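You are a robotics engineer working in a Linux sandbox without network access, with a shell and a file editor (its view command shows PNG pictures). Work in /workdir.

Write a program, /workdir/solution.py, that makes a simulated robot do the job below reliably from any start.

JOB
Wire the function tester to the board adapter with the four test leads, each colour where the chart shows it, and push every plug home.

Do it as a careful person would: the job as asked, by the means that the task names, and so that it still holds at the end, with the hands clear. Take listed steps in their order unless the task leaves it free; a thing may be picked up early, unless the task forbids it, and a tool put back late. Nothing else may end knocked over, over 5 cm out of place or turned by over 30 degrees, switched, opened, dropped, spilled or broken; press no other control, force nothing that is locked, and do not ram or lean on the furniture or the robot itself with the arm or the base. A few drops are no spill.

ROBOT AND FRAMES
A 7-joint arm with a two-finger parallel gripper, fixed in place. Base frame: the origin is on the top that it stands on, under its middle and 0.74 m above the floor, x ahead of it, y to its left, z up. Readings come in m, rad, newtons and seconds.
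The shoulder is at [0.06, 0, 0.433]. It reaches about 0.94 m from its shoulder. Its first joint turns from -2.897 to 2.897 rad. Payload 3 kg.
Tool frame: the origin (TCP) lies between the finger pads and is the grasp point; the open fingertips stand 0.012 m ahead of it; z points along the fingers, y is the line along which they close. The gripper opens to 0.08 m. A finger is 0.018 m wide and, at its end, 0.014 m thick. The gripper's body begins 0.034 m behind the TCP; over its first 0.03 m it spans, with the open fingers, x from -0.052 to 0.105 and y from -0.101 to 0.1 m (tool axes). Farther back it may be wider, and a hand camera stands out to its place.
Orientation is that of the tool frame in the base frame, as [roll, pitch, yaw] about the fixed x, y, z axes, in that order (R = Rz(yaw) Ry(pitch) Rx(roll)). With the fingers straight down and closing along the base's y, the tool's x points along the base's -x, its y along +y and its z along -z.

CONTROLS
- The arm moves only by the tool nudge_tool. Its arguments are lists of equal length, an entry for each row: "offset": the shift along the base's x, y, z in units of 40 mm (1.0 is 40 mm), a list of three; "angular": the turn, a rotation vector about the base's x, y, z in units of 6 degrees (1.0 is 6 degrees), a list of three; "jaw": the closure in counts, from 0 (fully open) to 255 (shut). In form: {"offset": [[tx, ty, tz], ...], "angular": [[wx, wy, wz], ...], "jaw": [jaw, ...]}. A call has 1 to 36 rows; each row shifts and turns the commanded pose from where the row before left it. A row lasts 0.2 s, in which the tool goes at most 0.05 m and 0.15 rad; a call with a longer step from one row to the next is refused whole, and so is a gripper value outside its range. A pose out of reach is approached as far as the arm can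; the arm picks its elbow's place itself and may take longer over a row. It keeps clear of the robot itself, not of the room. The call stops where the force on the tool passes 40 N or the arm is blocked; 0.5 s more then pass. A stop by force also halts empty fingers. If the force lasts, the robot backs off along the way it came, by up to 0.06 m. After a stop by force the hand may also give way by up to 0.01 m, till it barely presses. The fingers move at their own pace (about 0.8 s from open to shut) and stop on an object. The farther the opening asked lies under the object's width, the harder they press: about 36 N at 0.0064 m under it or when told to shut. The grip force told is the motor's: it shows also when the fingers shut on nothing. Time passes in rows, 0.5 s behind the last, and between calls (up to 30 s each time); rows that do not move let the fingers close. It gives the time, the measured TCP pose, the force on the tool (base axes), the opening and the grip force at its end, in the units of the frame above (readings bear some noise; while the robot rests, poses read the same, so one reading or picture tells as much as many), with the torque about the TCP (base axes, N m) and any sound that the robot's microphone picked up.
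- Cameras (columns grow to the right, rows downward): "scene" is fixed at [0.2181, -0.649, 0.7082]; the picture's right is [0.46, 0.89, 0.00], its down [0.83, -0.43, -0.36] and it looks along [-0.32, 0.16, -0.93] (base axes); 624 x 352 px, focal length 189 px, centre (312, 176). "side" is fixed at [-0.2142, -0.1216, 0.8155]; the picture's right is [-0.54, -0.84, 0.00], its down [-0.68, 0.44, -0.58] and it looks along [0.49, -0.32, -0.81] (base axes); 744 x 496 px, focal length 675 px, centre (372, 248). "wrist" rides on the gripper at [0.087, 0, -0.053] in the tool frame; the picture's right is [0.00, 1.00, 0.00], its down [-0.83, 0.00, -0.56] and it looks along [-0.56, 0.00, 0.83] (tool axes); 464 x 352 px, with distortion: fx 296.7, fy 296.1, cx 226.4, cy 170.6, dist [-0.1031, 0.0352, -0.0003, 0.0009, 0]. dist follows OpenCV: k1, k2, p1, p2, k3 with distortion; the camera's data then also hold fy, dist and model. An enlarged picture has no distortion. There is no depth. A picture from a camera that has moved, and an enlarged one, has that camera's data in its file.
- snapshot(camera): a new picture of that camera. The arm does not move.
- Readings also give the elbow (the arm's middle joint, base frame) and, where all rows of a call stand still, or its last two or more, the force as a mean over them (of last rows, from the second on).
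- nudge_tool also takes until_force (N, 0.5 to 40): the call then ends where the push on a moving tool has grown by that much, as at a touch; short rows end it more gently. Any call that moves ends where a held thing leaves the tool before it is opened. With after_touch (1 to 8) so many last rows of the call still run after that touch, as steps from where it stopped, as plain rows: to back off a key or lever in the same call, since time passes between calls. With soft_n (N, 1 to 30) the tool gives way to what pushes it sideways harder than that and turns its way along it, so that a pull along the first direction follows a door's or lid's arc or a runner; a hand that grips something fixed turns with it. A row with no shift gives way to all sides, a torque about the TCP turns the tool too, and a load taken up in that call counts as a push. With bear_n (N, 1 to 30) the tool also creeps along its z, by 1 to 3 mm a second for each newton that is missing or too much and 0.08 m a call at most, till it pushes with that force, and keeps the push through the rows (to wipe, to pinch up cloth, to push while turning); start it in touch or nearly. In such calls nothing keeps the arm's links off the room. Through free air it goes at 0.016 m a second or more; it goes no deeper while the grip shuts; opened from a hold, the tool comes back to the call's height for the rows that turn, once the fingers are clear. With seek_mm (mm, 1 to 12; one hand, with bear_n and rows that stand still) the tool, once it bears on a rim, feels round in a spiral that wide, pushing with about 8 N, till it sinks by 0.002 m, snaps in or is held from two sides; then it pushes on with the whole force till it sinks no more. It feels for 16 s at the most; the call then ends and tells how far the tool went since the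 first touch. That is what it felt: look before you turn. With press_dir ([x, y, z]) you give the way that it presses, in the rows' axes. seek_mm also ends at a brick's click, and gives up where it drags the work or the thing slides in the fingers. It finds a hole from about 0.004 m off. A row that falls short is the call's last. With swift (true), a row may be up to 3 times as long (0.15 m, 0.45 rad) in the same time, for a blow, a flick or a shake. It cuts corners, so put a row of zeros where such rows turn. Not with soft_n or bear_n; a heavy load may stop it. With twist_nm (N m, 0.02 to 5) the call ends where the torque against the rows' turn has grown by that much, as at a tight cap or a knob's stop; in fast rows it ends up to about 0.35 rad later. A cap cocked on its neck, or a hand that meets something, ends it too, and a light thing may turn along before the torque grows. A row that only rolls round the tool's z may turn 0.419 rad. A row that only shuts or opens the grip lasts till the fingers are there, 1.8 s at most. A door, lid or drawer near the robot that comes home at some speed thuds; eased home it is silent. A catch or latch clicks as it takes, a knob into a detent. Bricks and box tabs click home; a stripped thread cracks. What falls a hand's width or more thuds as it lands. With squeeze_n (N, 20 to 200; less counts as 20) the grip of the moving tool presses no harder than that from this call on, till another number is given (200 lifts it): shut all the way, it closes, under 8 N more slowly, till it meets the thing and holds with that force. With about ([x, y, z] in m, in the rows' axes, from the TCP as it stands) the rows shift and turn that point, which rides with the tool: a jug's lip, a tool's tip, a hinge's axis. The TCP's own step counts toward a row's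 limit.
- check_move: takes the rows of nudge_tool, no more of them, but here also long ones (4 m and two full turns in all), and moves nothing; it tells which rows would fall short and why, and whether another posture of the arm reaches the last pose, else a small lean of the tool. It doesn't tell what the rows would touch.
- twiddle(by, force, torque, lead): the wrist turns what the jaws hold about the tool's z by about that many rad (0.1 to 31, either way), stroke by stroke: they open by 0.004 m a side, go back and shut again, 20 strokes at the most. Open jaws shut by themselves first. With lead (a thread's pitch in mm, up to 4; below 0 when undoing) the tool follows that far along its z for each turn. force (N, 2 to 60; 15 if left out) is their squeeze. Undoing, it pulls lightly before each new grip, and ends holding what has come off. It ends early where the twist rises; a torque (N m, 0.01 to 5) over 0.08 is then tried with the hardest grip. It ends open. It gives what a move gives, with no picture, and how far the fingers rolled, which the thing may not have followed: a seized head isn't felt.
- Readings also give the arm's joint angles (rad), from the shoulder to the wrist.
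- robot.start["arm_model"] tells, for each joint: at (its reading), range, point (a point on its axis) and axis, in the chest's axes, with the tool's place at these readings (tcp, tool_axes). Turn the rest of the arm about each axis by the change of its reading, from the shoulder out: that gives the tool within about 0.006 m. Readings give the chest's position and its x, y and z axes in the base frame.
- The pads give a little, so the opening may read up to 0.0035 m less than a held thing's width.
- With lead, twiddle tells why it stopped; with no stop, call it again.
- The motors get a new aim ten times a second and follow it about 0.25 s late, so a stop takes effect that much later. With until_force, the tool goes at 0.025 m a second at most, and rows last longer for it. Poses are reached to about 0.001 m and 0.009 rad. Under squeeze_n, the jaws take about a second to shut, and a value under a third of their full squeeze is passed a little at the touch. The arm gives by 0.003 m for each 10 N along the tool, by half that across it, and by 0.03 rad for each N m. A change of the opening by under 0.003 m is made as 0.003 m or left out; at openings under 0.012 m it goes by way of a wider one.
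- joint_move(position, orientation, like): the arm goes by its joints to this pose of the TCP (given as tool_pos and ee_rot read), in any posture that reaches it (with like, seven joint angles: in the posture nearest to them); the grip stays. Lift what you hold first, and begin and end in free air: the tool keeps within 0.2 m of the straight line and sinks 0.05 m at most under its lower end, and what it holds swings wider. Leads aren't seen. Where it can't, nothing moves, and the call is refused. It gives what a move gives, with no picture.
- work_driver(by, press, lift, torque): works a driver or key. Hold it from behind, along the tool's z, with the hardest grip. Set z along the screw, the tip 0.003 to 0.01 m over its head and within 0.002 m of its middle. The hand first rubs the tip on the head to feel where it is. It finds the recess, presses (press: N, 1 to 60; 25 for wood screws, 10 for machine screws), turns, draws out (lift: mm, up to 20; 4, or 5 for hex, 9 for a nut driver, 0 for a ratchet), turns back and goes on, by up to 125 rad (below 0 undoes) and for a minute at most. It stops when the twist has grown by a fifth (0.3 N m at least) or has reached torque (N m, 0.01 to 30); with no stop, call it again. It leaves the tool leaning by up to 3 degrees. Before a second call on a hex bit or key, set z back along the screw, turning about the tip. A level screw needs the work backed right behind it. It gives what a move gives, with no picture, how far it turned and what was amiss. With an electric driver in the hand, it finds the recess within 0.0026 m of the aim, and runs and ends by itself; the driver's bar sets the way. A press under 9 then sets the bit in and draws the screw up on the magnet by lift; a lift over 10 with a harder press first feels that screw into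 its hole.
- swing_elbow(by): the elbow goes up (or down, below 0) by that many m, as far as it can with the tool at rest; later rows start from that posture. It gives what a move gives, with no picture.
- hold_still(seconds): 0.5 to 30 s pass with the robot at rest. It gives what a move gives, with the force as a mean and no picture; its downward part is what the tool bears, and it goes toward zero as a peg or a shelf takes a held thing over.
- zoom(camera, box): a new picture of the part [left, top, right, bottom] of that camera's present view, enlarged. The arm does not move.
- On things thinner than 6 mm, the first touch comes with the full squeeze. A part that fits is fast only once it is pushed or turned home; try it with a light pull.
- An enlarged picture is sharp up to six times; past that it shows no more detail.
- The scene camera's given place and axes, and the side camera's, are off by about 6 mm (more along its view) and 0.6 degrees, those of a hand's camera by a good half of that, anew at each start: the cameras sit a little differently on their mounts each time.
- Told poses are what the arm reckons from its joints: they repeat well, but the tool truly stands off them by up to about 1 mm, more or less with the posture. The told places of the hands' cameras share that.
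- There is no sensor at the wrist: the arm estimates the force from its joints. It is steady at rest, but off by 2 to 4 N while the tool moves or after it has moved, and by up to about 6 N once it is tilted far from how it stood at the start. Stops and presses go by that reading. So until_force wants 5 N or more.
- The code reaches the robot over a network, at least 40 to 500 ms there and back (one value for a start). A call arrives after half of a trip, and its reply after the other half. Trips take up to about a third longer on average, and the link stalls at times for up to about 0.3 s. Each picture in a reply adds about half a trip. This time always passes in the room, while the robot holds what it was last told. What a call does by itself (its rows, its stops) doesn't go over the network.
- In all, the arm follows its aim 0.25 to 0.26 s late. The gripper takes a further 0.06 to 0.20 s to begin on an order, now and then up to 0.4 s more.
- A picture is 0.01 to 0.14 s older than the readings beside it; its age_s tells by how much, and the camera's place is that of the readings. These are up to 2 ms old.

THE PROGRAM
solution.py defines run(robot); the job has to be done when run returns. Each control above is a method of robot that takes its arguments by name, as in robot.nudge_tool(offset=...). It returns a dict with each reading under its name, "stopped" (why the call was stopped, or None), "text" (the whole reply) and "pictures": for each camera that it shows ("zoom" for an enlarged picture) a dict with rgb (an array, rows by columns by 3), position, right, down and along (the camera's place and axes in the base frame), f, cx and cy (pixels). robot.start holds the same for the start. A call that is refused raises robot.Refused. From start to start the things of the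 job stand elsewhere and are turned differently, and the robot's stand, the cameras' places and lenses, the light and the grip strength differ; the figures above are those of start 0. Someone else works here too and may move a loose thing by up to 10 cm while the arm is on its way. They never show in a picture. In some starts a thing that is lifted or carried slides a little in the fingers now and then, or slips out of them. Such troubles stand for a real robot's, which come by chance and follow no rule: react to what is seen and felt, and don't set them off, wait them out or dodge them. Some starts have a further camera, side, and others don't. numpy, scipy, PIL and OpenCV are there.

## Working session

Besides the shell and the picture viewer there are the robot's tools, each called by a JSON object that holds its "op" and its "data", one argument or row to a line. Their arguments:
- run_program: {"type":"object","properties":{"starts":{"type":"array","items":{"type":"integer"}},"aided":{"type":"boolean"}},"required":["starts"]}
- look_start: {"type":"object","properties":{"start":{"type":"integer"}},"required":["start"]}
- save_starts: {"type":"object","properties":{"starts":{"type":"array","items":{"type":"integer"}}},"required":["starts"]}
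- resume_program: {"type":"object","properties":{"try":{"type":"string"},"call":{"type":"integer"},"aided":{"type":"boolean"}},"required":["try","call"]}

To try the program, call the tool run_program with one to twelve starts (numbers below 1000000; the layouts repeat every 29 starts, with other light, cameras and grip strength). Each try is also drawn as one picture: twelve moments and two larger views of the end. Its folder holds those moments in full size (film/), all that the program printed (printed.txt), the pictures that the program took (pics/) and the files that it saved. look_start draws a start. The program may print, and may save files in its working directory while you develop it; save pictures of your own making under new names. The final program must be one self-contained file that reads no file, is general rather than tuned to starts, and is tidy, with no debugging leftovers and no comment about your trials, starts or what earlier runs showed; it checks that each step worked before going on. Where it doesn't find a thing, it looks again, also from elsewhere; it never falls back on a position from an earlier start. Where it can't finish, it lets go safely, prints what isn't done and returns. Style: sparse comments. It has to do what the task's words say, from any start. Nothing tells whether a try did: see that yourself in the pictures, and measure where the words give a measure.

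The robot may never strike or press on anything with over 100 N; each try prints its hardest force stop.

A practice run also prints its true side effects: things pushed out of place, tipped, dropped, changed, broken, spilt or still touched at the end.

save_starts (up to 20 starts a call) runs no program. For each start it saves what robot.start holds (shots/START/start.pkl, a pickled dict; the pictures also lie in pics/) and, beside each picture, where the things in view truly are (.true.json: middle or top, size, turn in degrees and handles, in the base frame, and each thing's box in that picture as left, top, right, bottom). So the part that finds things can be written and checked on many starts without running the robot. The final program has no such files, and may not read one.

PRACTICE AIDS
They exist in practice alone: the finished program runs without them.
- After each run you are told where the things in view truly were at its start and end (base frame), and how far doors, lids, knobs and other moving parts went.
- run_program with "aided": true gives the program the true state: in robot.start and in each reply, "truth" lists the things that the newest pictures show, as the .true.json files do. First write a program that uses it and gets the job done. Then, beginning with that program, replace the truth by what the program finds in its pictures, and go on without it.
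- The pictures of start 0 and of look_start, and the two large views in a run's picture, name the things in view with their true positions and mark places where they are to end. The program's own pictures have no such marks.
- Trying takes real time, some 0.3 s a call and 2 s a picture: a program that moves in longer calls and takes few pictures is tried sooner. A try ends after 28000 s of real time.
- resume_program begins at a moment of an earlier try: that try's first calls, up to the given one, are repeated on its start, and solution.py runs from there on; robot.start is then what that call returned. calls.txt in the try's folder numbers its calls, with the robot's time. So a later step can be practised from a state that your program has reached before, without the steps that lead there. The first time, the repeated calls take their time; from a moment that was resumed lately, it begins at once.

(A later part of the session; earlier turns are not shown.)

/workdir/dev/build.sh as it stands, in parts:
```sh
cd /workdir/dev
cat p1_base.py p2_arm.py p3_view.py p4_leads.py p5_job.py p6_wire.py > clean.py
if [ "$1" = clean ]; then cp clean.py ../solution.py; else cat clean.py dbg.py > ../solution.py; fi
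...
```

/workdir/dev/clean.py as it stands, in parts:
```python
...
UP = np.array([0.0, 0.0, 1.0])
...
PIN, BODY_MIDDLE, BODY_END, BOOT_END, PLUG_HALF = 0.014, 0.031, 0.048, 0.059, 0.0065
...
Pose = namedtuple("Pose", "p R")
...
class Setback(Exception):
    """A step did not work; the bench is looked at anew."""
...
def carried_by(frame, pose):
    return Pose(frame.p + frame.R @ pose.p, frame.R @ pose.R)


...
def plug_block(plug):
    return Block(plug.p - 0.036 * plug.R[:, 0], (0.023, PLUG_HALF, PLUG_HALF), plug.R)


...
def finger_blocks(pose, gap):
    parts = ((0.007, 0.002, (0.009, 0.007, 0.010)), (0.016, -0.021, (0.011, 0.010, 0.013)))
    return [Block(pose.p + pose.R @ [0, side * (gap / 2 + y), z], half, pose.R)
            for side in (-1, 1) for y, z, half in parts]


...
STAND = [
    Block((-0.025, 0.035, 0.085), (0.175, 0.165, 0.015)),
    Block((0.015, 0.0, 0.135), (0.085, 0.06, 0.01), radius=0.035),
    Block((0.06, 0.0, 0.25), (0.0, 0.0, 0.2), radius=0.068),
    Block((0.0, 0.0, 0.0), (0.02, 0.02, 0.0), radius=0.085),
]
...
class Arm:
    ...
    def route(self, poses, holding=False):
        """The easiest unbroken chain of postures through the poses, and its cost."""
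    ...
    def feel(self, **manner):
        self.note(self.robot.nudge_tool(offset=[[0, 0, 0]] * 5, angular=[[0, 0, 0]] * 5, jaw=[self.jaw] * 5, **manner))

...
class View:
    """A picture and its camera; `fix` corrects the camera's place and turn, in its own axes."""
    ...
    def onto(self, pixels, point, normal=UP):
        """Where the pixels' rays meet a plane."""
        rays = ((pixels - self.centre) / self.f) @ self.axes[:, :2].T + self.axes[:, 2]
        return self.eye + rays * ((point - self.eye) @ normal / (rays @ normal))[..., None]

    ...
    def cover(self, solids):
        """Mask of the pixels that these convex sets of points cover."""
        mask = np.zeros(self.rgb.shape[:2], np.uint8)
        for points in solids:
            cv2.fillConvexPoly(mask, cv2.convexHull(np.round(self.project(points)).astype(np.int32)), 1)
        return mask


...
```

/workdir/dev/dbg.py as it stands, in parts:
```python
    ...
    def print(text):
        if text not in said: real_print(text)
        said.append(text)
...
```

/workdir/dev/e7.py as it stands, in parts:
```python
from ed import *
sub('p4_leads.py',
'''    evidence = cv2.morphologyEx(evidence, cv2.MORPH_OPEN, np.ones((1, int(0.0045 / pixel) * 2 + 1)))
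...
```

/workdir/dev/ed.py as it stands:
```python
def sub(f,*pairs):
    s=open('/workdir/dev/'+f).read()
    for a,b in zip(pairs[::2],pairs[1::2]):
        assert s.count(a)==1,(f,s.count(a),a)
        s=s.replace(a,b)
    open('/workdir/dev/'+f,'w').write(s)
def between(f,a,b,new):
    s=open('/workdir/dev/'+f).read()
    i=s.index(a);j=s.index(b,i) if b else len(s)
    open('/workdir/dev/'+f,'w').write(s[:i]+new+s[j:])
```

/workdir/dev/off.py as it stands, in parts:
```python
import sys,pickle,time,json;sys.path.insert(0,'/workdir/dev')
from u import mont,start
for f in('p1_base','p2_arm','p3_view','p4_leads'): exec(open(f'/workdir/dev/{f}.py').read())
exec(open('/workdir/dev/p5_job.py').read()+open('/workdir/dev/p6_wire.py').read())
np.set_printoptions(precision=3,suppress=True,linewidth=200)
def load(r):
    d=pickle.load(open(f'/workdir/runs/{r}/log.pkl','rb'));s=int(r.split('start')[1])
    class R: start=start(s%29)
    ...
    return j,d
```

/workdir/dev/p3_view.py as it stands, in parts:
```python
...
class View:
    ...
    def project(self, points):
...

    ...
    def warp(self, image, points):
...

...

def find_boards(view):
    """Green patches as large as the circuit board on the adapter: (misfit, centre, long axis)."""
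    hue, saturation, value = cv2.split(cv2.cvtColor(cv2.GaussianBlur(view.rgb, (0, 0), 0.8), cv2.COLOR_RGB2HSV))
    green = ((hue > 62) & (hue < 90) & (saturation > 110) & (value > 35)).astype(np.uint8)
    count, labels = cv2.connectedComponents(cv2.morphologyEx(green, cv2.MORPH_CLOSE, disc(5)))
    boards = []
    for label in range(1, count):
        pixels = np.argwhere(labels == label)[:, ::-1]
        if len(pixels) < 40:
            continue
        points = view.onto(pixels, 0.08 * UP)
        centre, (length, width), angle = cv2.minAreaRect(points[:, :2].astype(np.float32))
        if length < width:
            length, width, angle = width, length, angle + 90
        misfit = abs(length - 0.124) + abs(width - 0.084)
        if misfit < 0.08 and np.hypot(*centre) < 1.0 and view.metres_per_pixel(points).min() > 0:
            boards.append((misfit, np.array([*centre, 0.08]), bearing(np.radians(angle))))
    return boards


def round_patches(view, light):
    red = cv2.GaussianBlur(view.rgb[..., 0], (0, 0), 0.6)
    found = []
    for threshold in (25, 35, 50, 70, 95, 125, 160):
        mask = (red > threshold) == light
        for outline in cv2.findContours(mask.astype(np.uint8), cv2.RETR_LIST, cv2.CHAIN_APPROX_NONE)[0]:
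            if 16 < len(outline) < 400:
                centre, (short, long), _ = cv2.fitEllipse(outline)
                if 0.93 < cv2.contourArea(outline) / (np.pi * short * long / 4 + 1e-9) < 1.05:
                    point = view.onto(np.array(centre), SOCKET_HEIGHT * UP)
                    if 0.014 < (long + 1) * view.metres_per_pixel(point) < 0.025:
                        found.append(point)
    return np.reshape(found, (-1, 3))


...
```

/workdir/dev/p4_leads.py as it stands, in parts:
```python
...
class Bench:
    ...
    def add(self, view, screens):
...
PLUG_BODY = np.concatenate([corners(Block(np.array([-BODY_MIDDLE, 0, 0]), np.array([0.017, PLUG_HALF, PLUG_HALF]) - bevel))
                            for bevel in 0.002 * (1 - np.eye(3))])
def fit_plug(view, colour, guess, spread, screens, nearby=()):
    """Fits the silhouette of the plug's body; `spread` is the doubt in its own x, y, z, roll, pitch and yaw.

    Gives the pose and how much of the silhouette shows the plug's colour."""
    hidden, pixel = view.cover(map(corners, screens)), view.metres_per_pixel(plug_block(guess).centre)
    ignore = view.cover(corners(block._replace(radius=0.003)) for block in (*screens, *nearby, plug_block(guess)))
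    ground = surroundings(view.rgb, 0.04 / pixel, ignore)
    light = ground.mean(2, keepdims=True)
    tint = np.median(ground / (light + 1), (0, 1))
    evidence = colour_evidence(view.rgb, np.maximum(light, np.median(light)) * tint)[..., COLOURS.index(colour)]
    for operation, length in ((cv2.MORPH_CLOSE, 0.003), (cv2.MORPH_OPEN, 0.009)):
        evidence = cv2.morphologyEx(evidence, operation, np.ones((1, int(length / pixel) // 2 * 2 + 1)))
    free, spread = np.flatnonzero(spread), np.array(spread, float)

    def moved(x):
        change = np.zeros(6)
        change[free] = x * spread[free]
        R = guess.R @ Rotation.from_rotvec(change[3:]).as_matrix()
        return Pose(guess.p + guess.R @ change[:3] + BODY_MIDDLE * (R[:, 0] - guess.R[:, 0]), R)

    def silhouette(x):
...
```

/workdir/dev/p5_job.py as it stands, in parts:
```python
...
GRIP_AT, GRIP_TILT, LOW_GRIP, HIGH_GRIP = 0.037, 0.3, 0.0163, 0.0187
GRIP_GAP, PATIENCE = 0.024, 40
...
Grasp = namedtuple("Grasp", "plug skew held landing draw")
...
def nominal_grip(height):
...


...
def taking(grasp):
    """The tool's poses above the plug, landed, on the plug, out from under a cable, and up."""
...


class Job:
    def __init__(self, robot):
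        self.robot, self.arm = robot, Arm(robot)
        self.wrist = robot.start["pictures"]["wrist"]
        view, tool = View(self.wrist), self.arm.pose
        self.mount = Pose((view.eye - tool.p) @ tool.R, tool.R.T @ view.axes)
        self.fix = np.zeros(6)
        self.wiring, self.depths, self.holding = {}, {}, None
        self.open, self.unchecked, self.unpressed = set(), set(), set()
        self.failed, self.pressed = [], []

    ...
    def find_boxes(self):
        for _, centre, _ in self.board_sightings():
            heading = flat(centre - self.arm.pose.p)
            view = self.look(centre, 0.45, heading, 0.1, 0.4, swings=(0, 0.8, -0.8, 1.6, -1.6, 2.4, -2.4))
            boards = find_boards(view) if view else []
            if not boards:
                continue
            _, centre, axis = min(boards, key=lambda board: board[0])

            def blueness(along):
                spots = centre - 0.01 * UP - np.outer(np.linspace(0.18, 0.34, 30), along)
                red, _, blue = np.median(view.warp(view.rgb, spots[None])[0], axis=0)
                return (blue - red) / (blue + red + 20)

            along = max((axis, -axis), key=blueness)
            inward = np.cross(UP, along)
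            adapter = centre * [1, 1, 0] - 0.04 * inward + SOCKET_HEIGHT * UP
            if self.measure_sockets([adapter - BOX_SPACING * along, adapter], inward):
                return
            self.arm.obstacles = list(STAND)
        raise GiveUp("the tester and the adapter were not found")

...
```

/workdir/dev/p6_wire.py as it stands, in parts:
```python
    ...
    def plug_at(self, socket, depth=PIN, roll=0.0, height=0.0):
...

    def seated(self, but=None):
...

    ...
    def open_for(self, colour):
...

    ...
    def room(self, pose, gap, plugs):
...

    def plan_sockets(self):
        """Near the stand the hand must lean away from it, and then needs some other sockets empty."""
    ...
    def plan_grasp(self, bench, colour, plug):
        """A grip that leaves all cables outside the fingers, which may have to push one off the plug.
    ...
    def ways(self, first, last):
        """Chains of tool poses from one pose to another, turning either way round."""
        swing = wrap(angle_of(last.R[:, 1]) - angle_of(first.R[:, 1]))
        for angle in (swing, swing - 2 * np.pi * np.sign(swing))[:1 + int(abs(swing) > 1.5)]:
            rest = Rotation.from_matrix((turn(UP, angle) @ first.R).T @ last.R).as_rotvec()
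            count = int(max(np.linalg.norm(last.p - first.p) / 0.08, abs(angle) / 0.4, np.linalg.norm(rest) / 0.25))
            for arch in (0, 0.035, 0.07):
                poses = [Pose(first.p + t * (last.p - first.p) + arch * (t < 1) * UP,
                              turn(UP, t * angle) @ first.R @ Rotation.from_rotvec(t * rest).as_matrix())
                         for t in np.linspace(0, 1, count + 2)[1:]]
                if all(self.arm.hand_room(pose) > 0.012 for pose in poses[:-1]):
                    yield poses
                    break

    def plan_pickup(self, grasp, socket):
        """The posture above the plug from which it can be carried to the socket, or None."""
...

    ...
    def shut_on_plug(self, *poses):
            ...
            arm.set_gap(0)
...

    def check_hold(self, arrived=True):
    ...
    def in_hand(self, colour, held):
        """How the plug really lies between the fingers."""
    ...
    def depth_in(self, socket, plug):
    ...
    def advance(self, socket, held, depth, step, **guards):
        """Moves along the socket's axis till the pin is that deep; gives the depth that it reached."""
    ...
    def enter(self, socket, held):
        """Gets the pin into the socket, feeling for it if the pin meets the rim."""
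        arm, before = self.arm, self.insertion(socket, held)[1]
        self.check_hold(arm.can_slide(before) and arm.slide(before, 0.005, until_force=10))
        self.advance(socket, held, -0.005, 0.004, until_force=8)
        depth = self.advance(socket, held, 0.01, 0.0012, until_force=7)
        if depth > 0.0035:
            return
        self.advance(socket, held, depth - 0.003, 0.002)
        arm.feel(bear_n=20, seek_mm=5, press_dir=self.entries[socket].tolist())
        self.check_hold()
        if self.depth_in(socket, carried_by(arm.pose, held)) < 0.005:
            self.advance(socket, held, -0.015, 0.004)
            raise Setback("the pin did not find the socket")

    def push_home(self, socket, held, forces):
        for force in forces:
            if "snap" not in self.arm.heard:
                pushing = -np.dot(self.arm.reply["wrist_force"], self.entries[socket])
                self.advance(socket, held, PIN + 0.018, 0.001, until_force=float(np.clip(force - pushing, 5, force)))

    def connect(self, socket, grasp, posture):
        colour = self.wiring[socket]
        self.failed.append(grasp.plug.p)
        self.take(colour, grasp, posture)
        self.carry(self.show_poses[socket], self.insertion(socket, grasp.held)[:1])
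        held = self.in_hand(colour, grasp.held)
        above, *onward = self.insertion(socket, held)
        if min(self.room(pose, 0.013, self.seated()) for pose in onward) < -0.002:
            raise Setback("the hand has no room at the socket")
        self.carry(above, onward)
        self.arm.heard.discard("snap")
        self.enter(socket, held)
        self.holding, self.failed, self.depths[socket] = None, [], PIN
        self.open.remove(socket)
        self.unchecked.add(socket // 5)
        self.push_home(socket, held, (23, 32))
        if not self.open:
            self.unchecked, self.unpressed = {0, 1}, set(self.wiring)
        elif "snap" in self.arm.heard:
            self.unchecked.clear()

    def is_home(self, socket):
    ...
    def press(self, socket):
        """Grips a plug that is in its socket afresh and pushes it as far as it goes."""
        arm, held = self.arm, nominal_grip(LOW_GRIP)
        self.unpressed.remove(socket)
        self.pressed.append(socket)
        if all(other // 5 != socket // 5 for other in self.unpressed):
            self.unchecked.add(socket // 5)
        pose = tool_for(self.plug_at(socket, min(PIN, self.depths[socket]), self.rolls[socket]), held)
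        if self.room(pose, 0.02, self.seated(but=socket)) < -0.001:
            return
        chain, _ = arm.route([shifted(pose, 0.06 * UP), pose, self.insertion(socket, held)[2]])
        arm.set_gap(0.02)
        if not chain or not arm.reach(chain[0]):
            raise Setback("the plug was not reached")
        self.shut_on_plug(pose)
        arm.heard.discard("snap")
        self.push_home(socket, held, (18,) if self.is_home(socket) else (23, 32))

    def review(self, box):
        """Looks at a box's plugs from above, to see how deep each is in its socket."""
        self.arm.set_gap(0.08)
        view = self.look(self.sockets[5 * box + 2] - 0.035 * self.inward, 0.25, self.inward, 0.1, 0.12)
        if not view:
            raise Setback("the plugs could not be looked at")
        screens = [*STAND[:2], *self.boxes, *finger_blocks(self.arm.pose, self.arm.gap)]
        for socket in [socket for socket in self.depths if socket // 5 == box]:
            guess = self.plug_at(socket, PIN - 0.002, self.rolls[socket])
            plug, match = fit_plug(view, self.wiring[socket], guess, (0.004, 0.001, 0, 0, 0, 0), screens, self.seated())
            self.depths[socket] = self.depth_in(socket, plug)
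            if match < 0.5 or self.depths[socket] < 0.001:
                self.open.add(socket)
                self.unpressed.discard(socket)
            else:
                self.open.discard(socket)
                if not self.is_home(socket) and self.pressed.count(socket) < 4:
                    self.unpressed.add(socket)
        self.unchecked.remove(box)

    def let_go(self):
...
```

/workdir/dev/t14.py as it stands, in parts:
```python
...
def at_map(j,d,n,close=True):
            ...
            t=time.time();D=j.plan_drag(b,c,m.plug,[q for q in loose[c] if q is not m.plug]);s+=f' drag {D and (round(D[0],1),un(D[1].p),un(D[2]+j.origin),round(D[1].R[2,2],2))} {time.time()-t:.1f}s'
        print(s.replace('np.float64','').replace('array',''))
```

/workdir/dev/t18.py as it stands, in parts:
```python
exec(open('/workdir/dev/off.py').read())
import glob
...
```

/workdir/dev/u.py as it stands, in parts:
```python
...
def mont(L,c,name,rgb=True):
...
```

View /workdir/v/m.png

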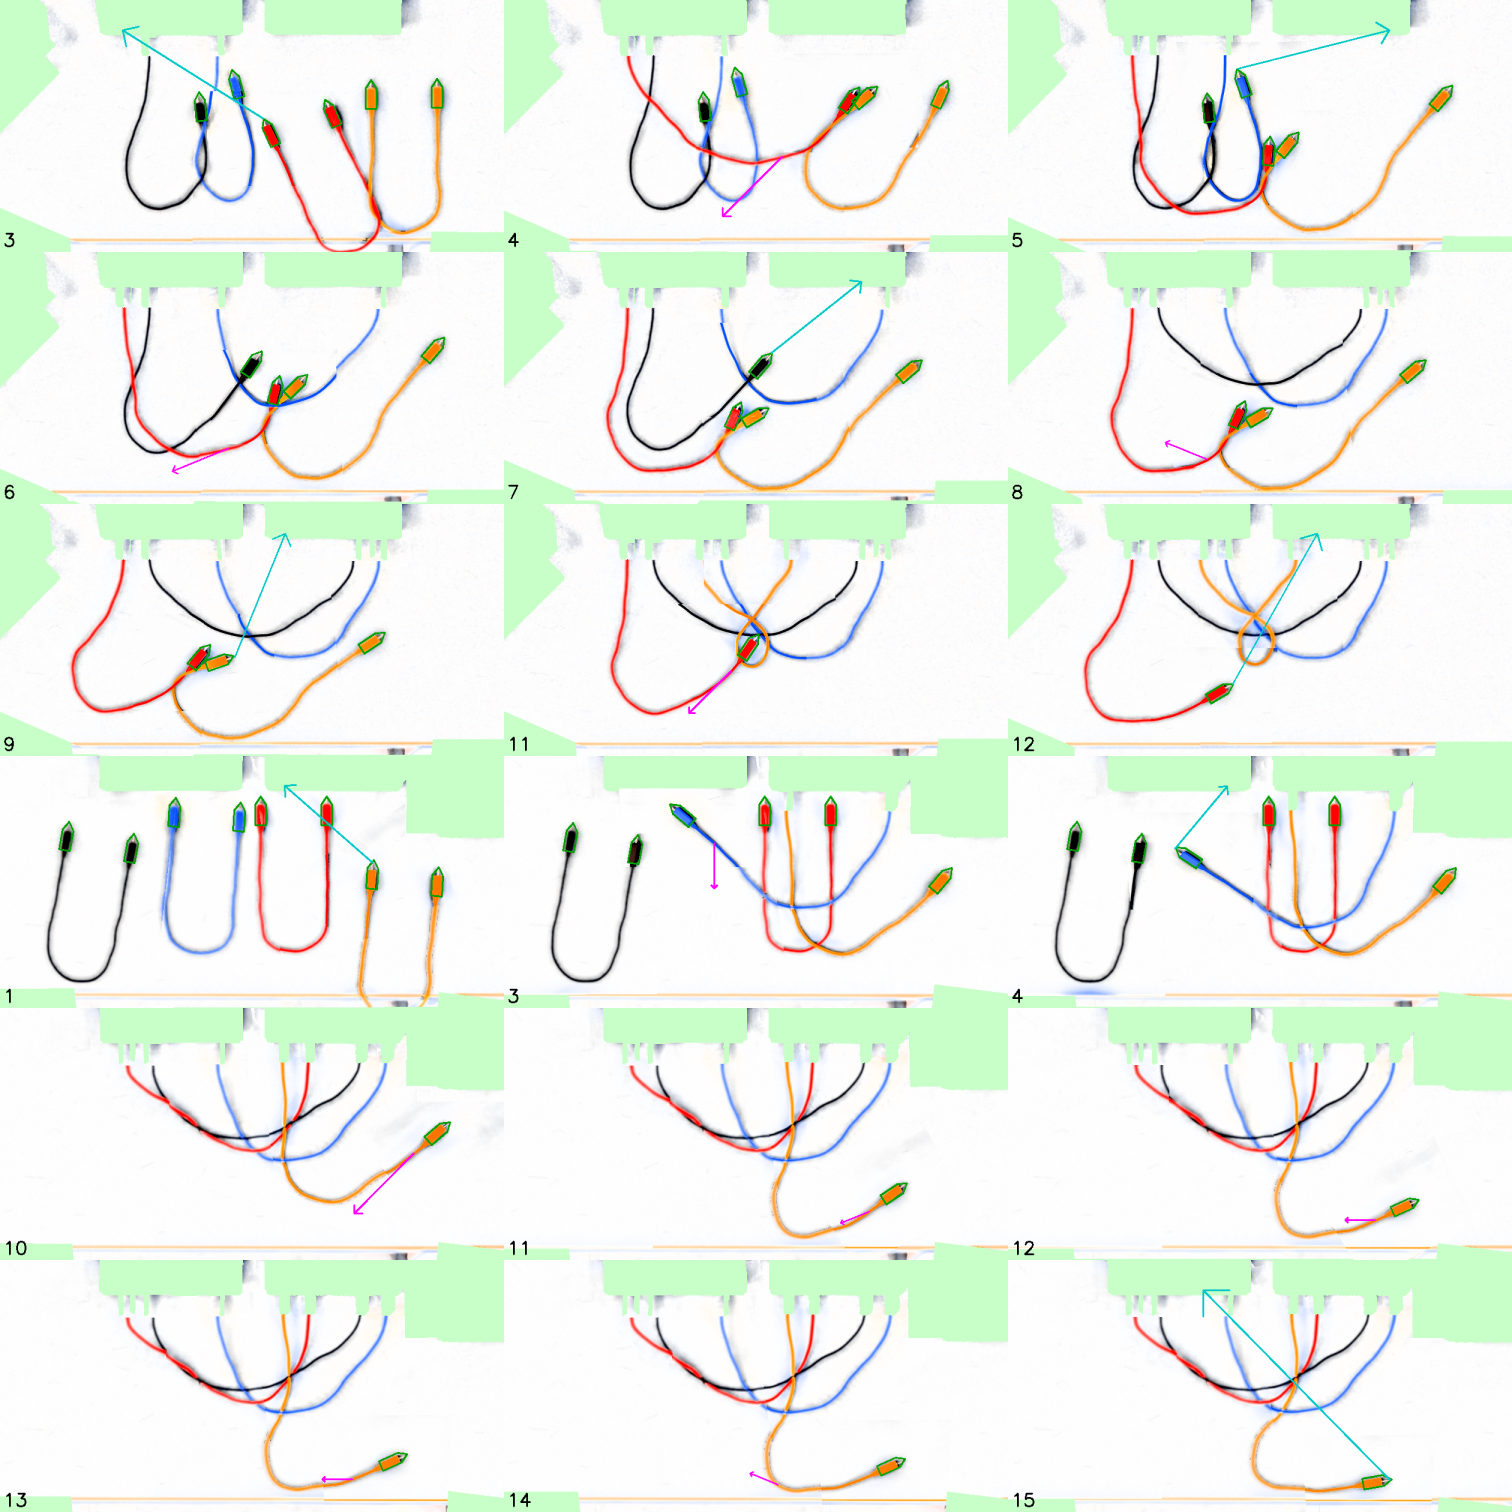

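```bash
cd /workdir/dev; cat > t19.py <<'EOF'
import sys;A=sys.argv[1:];sys.argv=sys.argv[:1]
exec(open('/workdir/dev/t14.py').read())
j,d=load(A[0]);j.plan_sockets();print(j.arm.low,j.arm.high)
for n in A[2:]:
    b,loose=at_map(j,d,int(n));c=A[1]
    for pl in loose[c]:
        G=j.plan_grasp(b,c,pl);print(n,pl.p,pl.R[:,0],G and G[1::2], G and j.plan_pickup(G,j.open_for(c)[0]))
        g=Grasp(pl,0,nominal_grip(LOW_GRIP),0,0);ch,cost=j.arm.route(taking(g));print('   route',cost,ch and ch[1],[round(j.room(p,GRIP_GAP,j.seated()+j.boxes[:2]),3) for p in taking(g)])
        for w in j.ways(taking(g)[-1],j.show_poses[j.open_for(c)[0]]):
            print('   way',len(w),[round(j.arm.route(taking(g)+w[:k])[1],1) for k in range(1,len(w)+1)])
EOF
python t19.py 017_start8 yellow 10 11 12 14 | sed 's/np.float64//g'
```

```text
[-2.862 -1.728 -2.862  0.105 -2.862 -0.576 -3.648] [2.862 1.728 2.862 3.037 2.862 3.124 2.077]
10 [ 0.193 -0.075  0.006] [-0.707  0.707  0.   ] (0, 0) None
   route 4.69017249559132 [-0.671  0.788 -0.222  2.644 -1.744 -0.139 -1.484] [(0.038), (0.023), (0.023), (0.022), (0.031)]
   way 5 [(5.2), (5.5), (5.7), (6.6), inf]
11 [ 0.295 -0.151  0.006] [-0.643  0.766  0.   ] (0, 0) None
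   route 0.6752560878618397 [-0.709  0.665  0.078  2.611  0.126  0.161 -3.037] [(0.104), (0.029), (0.029), (0.037), (0.094)]
   way 5 [(0.8), (1.0), (1.2), (2.3), inf]
12 [ 0.326 -0.137  0.006] [-0.423  0.906  0.   ] (0, 0) None
   route 0.5749214153223043 [-0.728  0.676  0.153  2.578  0.359  0.162 -2.965] [(0.104), (0.029), (0.029), (0.037), (0.094)]
   way 5 [(0.7), (0.9), (1.1), (2.1), inf]
14 [ 0.338 -0.157  0.006] [-0.423  0.906  0.   ] (0, 0) None
   route 0.48234746144939084 [-0.749  0.684  0.136  2.524  0.278  0.21  -2.919] [(0.104), (0.029), (0.029), (0.037), (0.094)]
   way 5 [(0.6), (0.7), (1.0), (1.9), inf]
```

```bash
cd /workdir/dev; cat > t20.py <<'EOF'
exec(open('/workdir/dev/off.py').read())
L=[]
for r in sys.argv[1:]:
    j,d=load(r);j.plan_sockets()
    E=[e for e in d['log'] if e['stack'][-1:]==['review']]
    for box in(0,1):
        e=[e for e in E if np.linalg.norm(View(e['picture']).onto(np.array([232.,176]),.036*UP)-j.sockets[5*box+2])<.1][-1]
        view=View(e['picture'],e['fix']);j.open=set(e['open']);im=view.rgb.copy();out={}
        screens=[*STAND[:2],*j.boxes,*finger_blocks(Pose(*e['tool']),.08)]
        for s in set(j.wiring)-j.open:
            if s//5!=box: continue
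            guess=j.plug_at(s,PIN-.002,j.rolls[s]);pl,m=fit_plug(view,j.wiring[s],guess,(.004,.001,0,0,0,0),screens,j.seated());out[s]=(round(j.depth_in(s,pl)*1000,1),round(m,2))
            for P,c in((j.plug_at(s,PIN,j.rolls[s]),(255,255,255)),(pl,(0,255,0))):
                cv2.drawContours(im,cv2.findContours(view.cover([P.p+PLUG_BODY@P.R.T]),0,1)[0],-1,c,1)
        cv2.drawContours(im,cv2.findContours(view.cover(map(corners,screens)),0,1)[0],-1,(255,0,255),1)
        print(r,box,str(out).replace('np.float64',''),((view.eye-j.sockets[5*box+2])@np.stack([j.along,j.inward,UP],1)).round(2))
        if box: L.append(cv2.resize(im[60:300],None,fx=1.6,fy=1.6))
mont(L,2,'/workdir/v/m.png')
EOF
python t20.py 017_start8 017_start9 016_start17 017_start3
```

```text
017_start8 0 {0: ((12.9), (0.91)), 1: ((13.3), (0.93)), 3: ((12.9), (0.94)), 4: ((12.5), (0.93))} [-0.   -0.06  0.26]
017_start8 1 {5: ((12.9), (0.9)), 6: ((11.8), (0.94)), 8: ((11.9), (0.9)), 9: ((9.2), (0.92))} [-0.02 -0.06  0.26]
017_start9 0 {0: ((14.1), (0.94)), 1: ((14.5), (0.93)), 3: ((13.9), (0.93)), 4: ((13.8), (0.95))} [-0.   -0.06  0.25]
017_start9 1 {5: ((12.6), (0.92)), 6: ((11.3), (0.93)), 8: ((13.5), (0.92)), 9: ((8.4), (0.9))} [-0.01 -0.06  0.25]
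016_start17 0 {0: ((13.6), (0.95)), 1: ((14.2), (0.93)), 3: ((14.0), (0.95)), 4: ((13.6), (0.96))} [ 0.   -0.06  0.25]
016_start17 1 {6: ((11.6), (0.93)), 8: ((12.9), (0.91)), 9: ((11.0), (0.93))} [ 0.01 -0.05  0.25]
017_start3 0 {0: ((13.6), (0.96)), 1: ((14.4), (0.92)), 3: ((14.0), (0.93)), 4: ((13.8), (0.94))} [-0.   -0.06  0.25]
017_start3 1 {5: ((14.0), (0.92)), 6: ((13.7), (0.95)), 8: ((14.7), (0.9)), 9: ((14.2), (0.94))} [-0.   -0.06  0.25]
```

View /workdir/v/m.png

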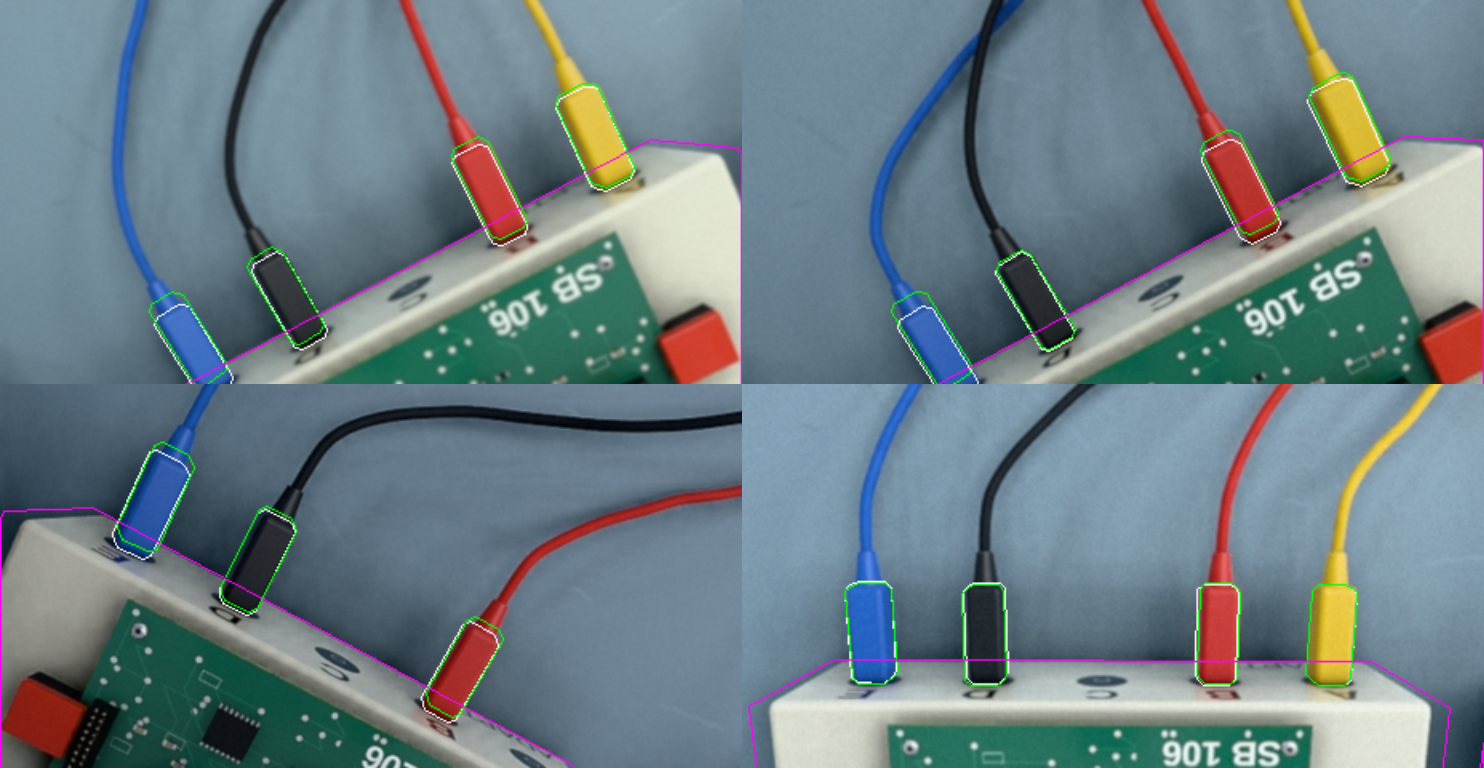

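```bash
cd /workdir/dev; cat > e8.py <<'EOF'
from ed import *
sub('p4_leads.py',
'''    for operation, length in ((cv2.MORPH_CLOSE, 0.003), (cv2.MORPH_OPEN, 0.009)):
        evidence = cv2.morphologyEx(evidence, operation, np.ones((1, int(length / pixel) // 2 * 2 + 1)))
''','''    across = np.subtract(*view.project(plug_block(guess).centre + np.outer((0.001, 0), guess.R[:, 1])))
    for operation, millimetres in ((cv2.MORPH_CLOSE, 3), (cv2.MORPH_OPEN, 9)):
        evidence = cv2.morphologyEx(evidence, operation, stroke(millimetres * across))
''')
sub('p3_view.py','''def find_boards(view):''','''def stroke(vector):
    half = np.round(vector / 2).astype(int)
    middle = np.abs(half)
    return cv2.line(np.zeros(2 * middle[::-1] + 1, np.uint8), (middle - half).tolist(), (middle + half).tolist(), 1)


def find_boards(view):''',
'''def round_patches(''','''def back_of(view, centre, axis):
    """The direction from the board to the chart, if the board's orange relay bears it out; else None."""
    back = np.cross(UP, axis)
    strip = np.linspace(-0.1, 0.1, 40)[:, None, None] * axis - 0.04 * UP
    ranges = np.linspace(0.08, 0.16, 20)[:, None] * back
    light = [np.percentile(view.warp(view.rgb[..., 0], centre + strip + side * ranges), 75) for side in (1, -1)]
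    side = 1 if light[0] > light[1] else -1
    grid = np.mgrid[-0.05:0.05:0.001, -0.035:0.035:0.001].T
    board = view.warp(view.rgb, centre + 0.012 * UP + grid @ np.array([axis, back]))
    orange = cv2.inRange(cv2.cvtColor(board, cv2.COLOR_RGB2HSV), (9, 150, 60), (22, 255, 255)) > 0
    return side * back if orange.sum() > 40 and side * np.median(grid[orange][:, 0]) < 0 else None


def round_patches(''')
between('p5_job.py','''            if not boards:
                continue
''','''            adapter = centre''','''            if not boards:
                continue
            _, centre, axis = min(boards, key=lambda board: board[0])
            inward = back_of(view, centre, axis)
            if inward is None:
                continue
''')
sub('p5_job.py','BOX_SPACING * along, adapter]','BOX_SPACING * np.cross(inward, UP), adapter]',
'self.failed, self.pressed = [], []','self.failed, self.pressed, self.tried = [], [], []')
sub('p6_wire.py',
'''        for angle in (swing, swing - 2 * np.pi * np.sign(swing))[:1 + int(abs(swing) > 1.5)]:''',
'''        for angle in (swing, swing - 2 * np.pi * np.sign(swing))[:1 + int(abs(swing) > 0.1)]:''',
'''        held = self.in_hand(colour, grasp.held)
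''','''        held = self.in_hand(colour, grasp.held)
        self.tried.append(socket)
        # A picture may mislead the same way each time.
        if self.tried.count(socket) % 3 == 0:
            held = grasp.held
''')
between('p6_wire.py','''        self.enter(socket, held)
''','''        if not self.open:''','''        self.enter(socket, held)
        self.holding, self.failed, self.depths[socket] = None, [], PIN
        self.open.remove(socket)
        self.unchecked.add(socket // 5)
''')
between('p6_wire.py','''        if depth > 0.0035:
''','''    def push_home''','''        if depth < 0.0035:
            self.advance(socket, held, depth - 0.003, 0.002)
            arm.feel(bear_n=20, seek_mm=5, press_dir=self.entries[socket].tolist())
        if self.depth_in(socket, carried_by(arm.pose, held)) > 0.0035:
            self.push_home(socket, held, (23, 32))
        self.check_hold()
        if "snap" not in arm.heard and self.depth_in(socket, carried_by(arm.pose, held)) < 0.0055:
            self.advance(socket, held, -0.015, 0.004)
            raise Setback("the pin did not find the socket")

''')
sub('p6_wire.py','''        self.shut_on_plug(pose)
        arm.heard.discard("snap")
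''','''        try:
            self.shut_on_plug(pose)
        finally:
            if arm.gap < 0.006:
                self.open.add(socket)
                del self.depths[socket]
        arm.heard.discard("snap")
''',
'''                self.open.discard(socket)
                if not self.is_home(socket) and self.pressed.count(socket) < 4:
                    self.unpressed.add(socket)
''','''                if not self.is_home(socket) and self.pressed.count(socket) < 4:
                    self.unpressed.add(socket)
                self.open.discard(socket)
''')
EOF
python e8.py; python t20.py 017_start8 017_start9 016_start17 017_start3; cat > t17.py <<'EOF'
exec(open('/workdir/dev/off.py').read())
import glob
for r in sorted(glob.glob('/workdir/runs/01[4-9]_*')):
    try: d=pickle.load(open(r+'/log.pkl','rb'))
    except: continue
    e=d['log'][0];view=View(e['picture'])
    B=find_boards(view);_,centre,axis=min(B,key=lambda b:b[0])
    print(r[-11:],back_of(view,centre,axis),back_of(view,centre,-axis),d['inward'])
EOF
python t17.py
```

```text
017_start8 0 {0: ((13.5), (0.91)), 1: ((14.0), (0.93)), 3: ((13.4), (0.94)), 4: ((13.8), (0.94))} [-0.   -0.06  0.26]
017_start8 1 {5: ((13.9), (0.91)), 6: ((13.1), (0.95)), 8: ((14.4), (0.93)), 9: ((13.9), (0.95))} [-0.02 -0.06  0.26]
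017_start9 0 {0: ((14.1), (0.94)), 1: ((14.5), (0.92)), 3: ((13.9), (0.93)), 4: ((13.8), (0.95))} [-0.   -0.06  0.25]
017_start9 1 {5: ((14.1), (0.94)), 6: ((13.6), (0.95)), 8: ((14.1), (0.92)), 9: ((13.7), (0.95))} [-0.01 -0.06  0.25]
016_start17 0 {0: ((13.6), (0.95)), 1: ((14.1), (0.92)), 3: ((14.0), (0.95)), 4: ((13.6), (0.96))} [ 0.   -0.06  0.25]
016_start17 1 {6: ((13.8), (0.95)), 8: ((14.4), (0.92)), 9: ((14.1), (0.95))} [ 0.01 -0.05  0.25]
017_start3 0 {0: ((13.6), (0.96)), 1: ((14.4), (0.92)), 3: ((14.0), (0.93)), 4: ((13.8), (0.94))} [-0.   -0.06  0.25]
017_start3 1 {5: ((14.0), (0.92)), 6: ((13.7), (0.95)), 8: ((14.7), (0.9)), 9: ((14.2), (0.94))} [-0.   -0.06  0.25]
/014_start0 [ 0.711  0.704 -0.   ] [ 0.711  0.704 -0.   ] [ 0.708  0.707 -0.   ]
014_start17 [-1.    -0.003  0.   ] [-1.    -0.003  0.   ] [-1.     0.001  0.   ]
/014_start6 [ 0.009  1.    -0.   ] [ 0.009  1.    -0.   ] [ 0.001  1.    -0.   ]
/016_start0 [ 0.711  0.703 -0.   ] [ 0.711  0.703 -0.   ] [ 0.708  0.706 -0.   ]
016_start17 [-1.     0.003  0.   ] [-1.     0.003 -0.   ] [-1.  0.  0.]
/016_start6 [ 0.011  1.    -0.   ] [ 0.011  1.    -0.   ] [ 0.002  1.    -0.   ]
017_start10 [ 0.707  0.707 -0.   ] [ 0.707  0.707 -0.   ] [ 0.707  0.707 -0.   ]
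017_start11 [ 0.705  0.709 -0.   ] [ 0.705  0.709 -0.   ] [ 0.707  0.707 -0.   ]
/017_start3 [ 0.707  0.707 -0.   ] [ 0.707  0.707 -0.   ] [ 0.708  0.706 -0.   ]
/017_start4 [ 0.706  0.709 -0.   ] [ 0.706  0.709 -0.   ] [ 0.707  0.707 -0.   ]
/017_start5 [ 0.712  0.702 -0.   ] [ 0.712  0.702 -0.   ] [ 0.706  0.708 -0.   ]
/017_start7 [ 0.712  0.702 -0.   ] [ 0.712  0.702 -0.   ] [ 0.708  0.706 -0.   ]
/017_start8 [-1.     0.006  0.   ] [-1.     0.006 -0.   ] [-1.     0.003  0.   ]
/017_start9 [-1.     0.002  0.   ] [-1.     0.002 -0.   ] [-1.    -0.001  0.   ]
```

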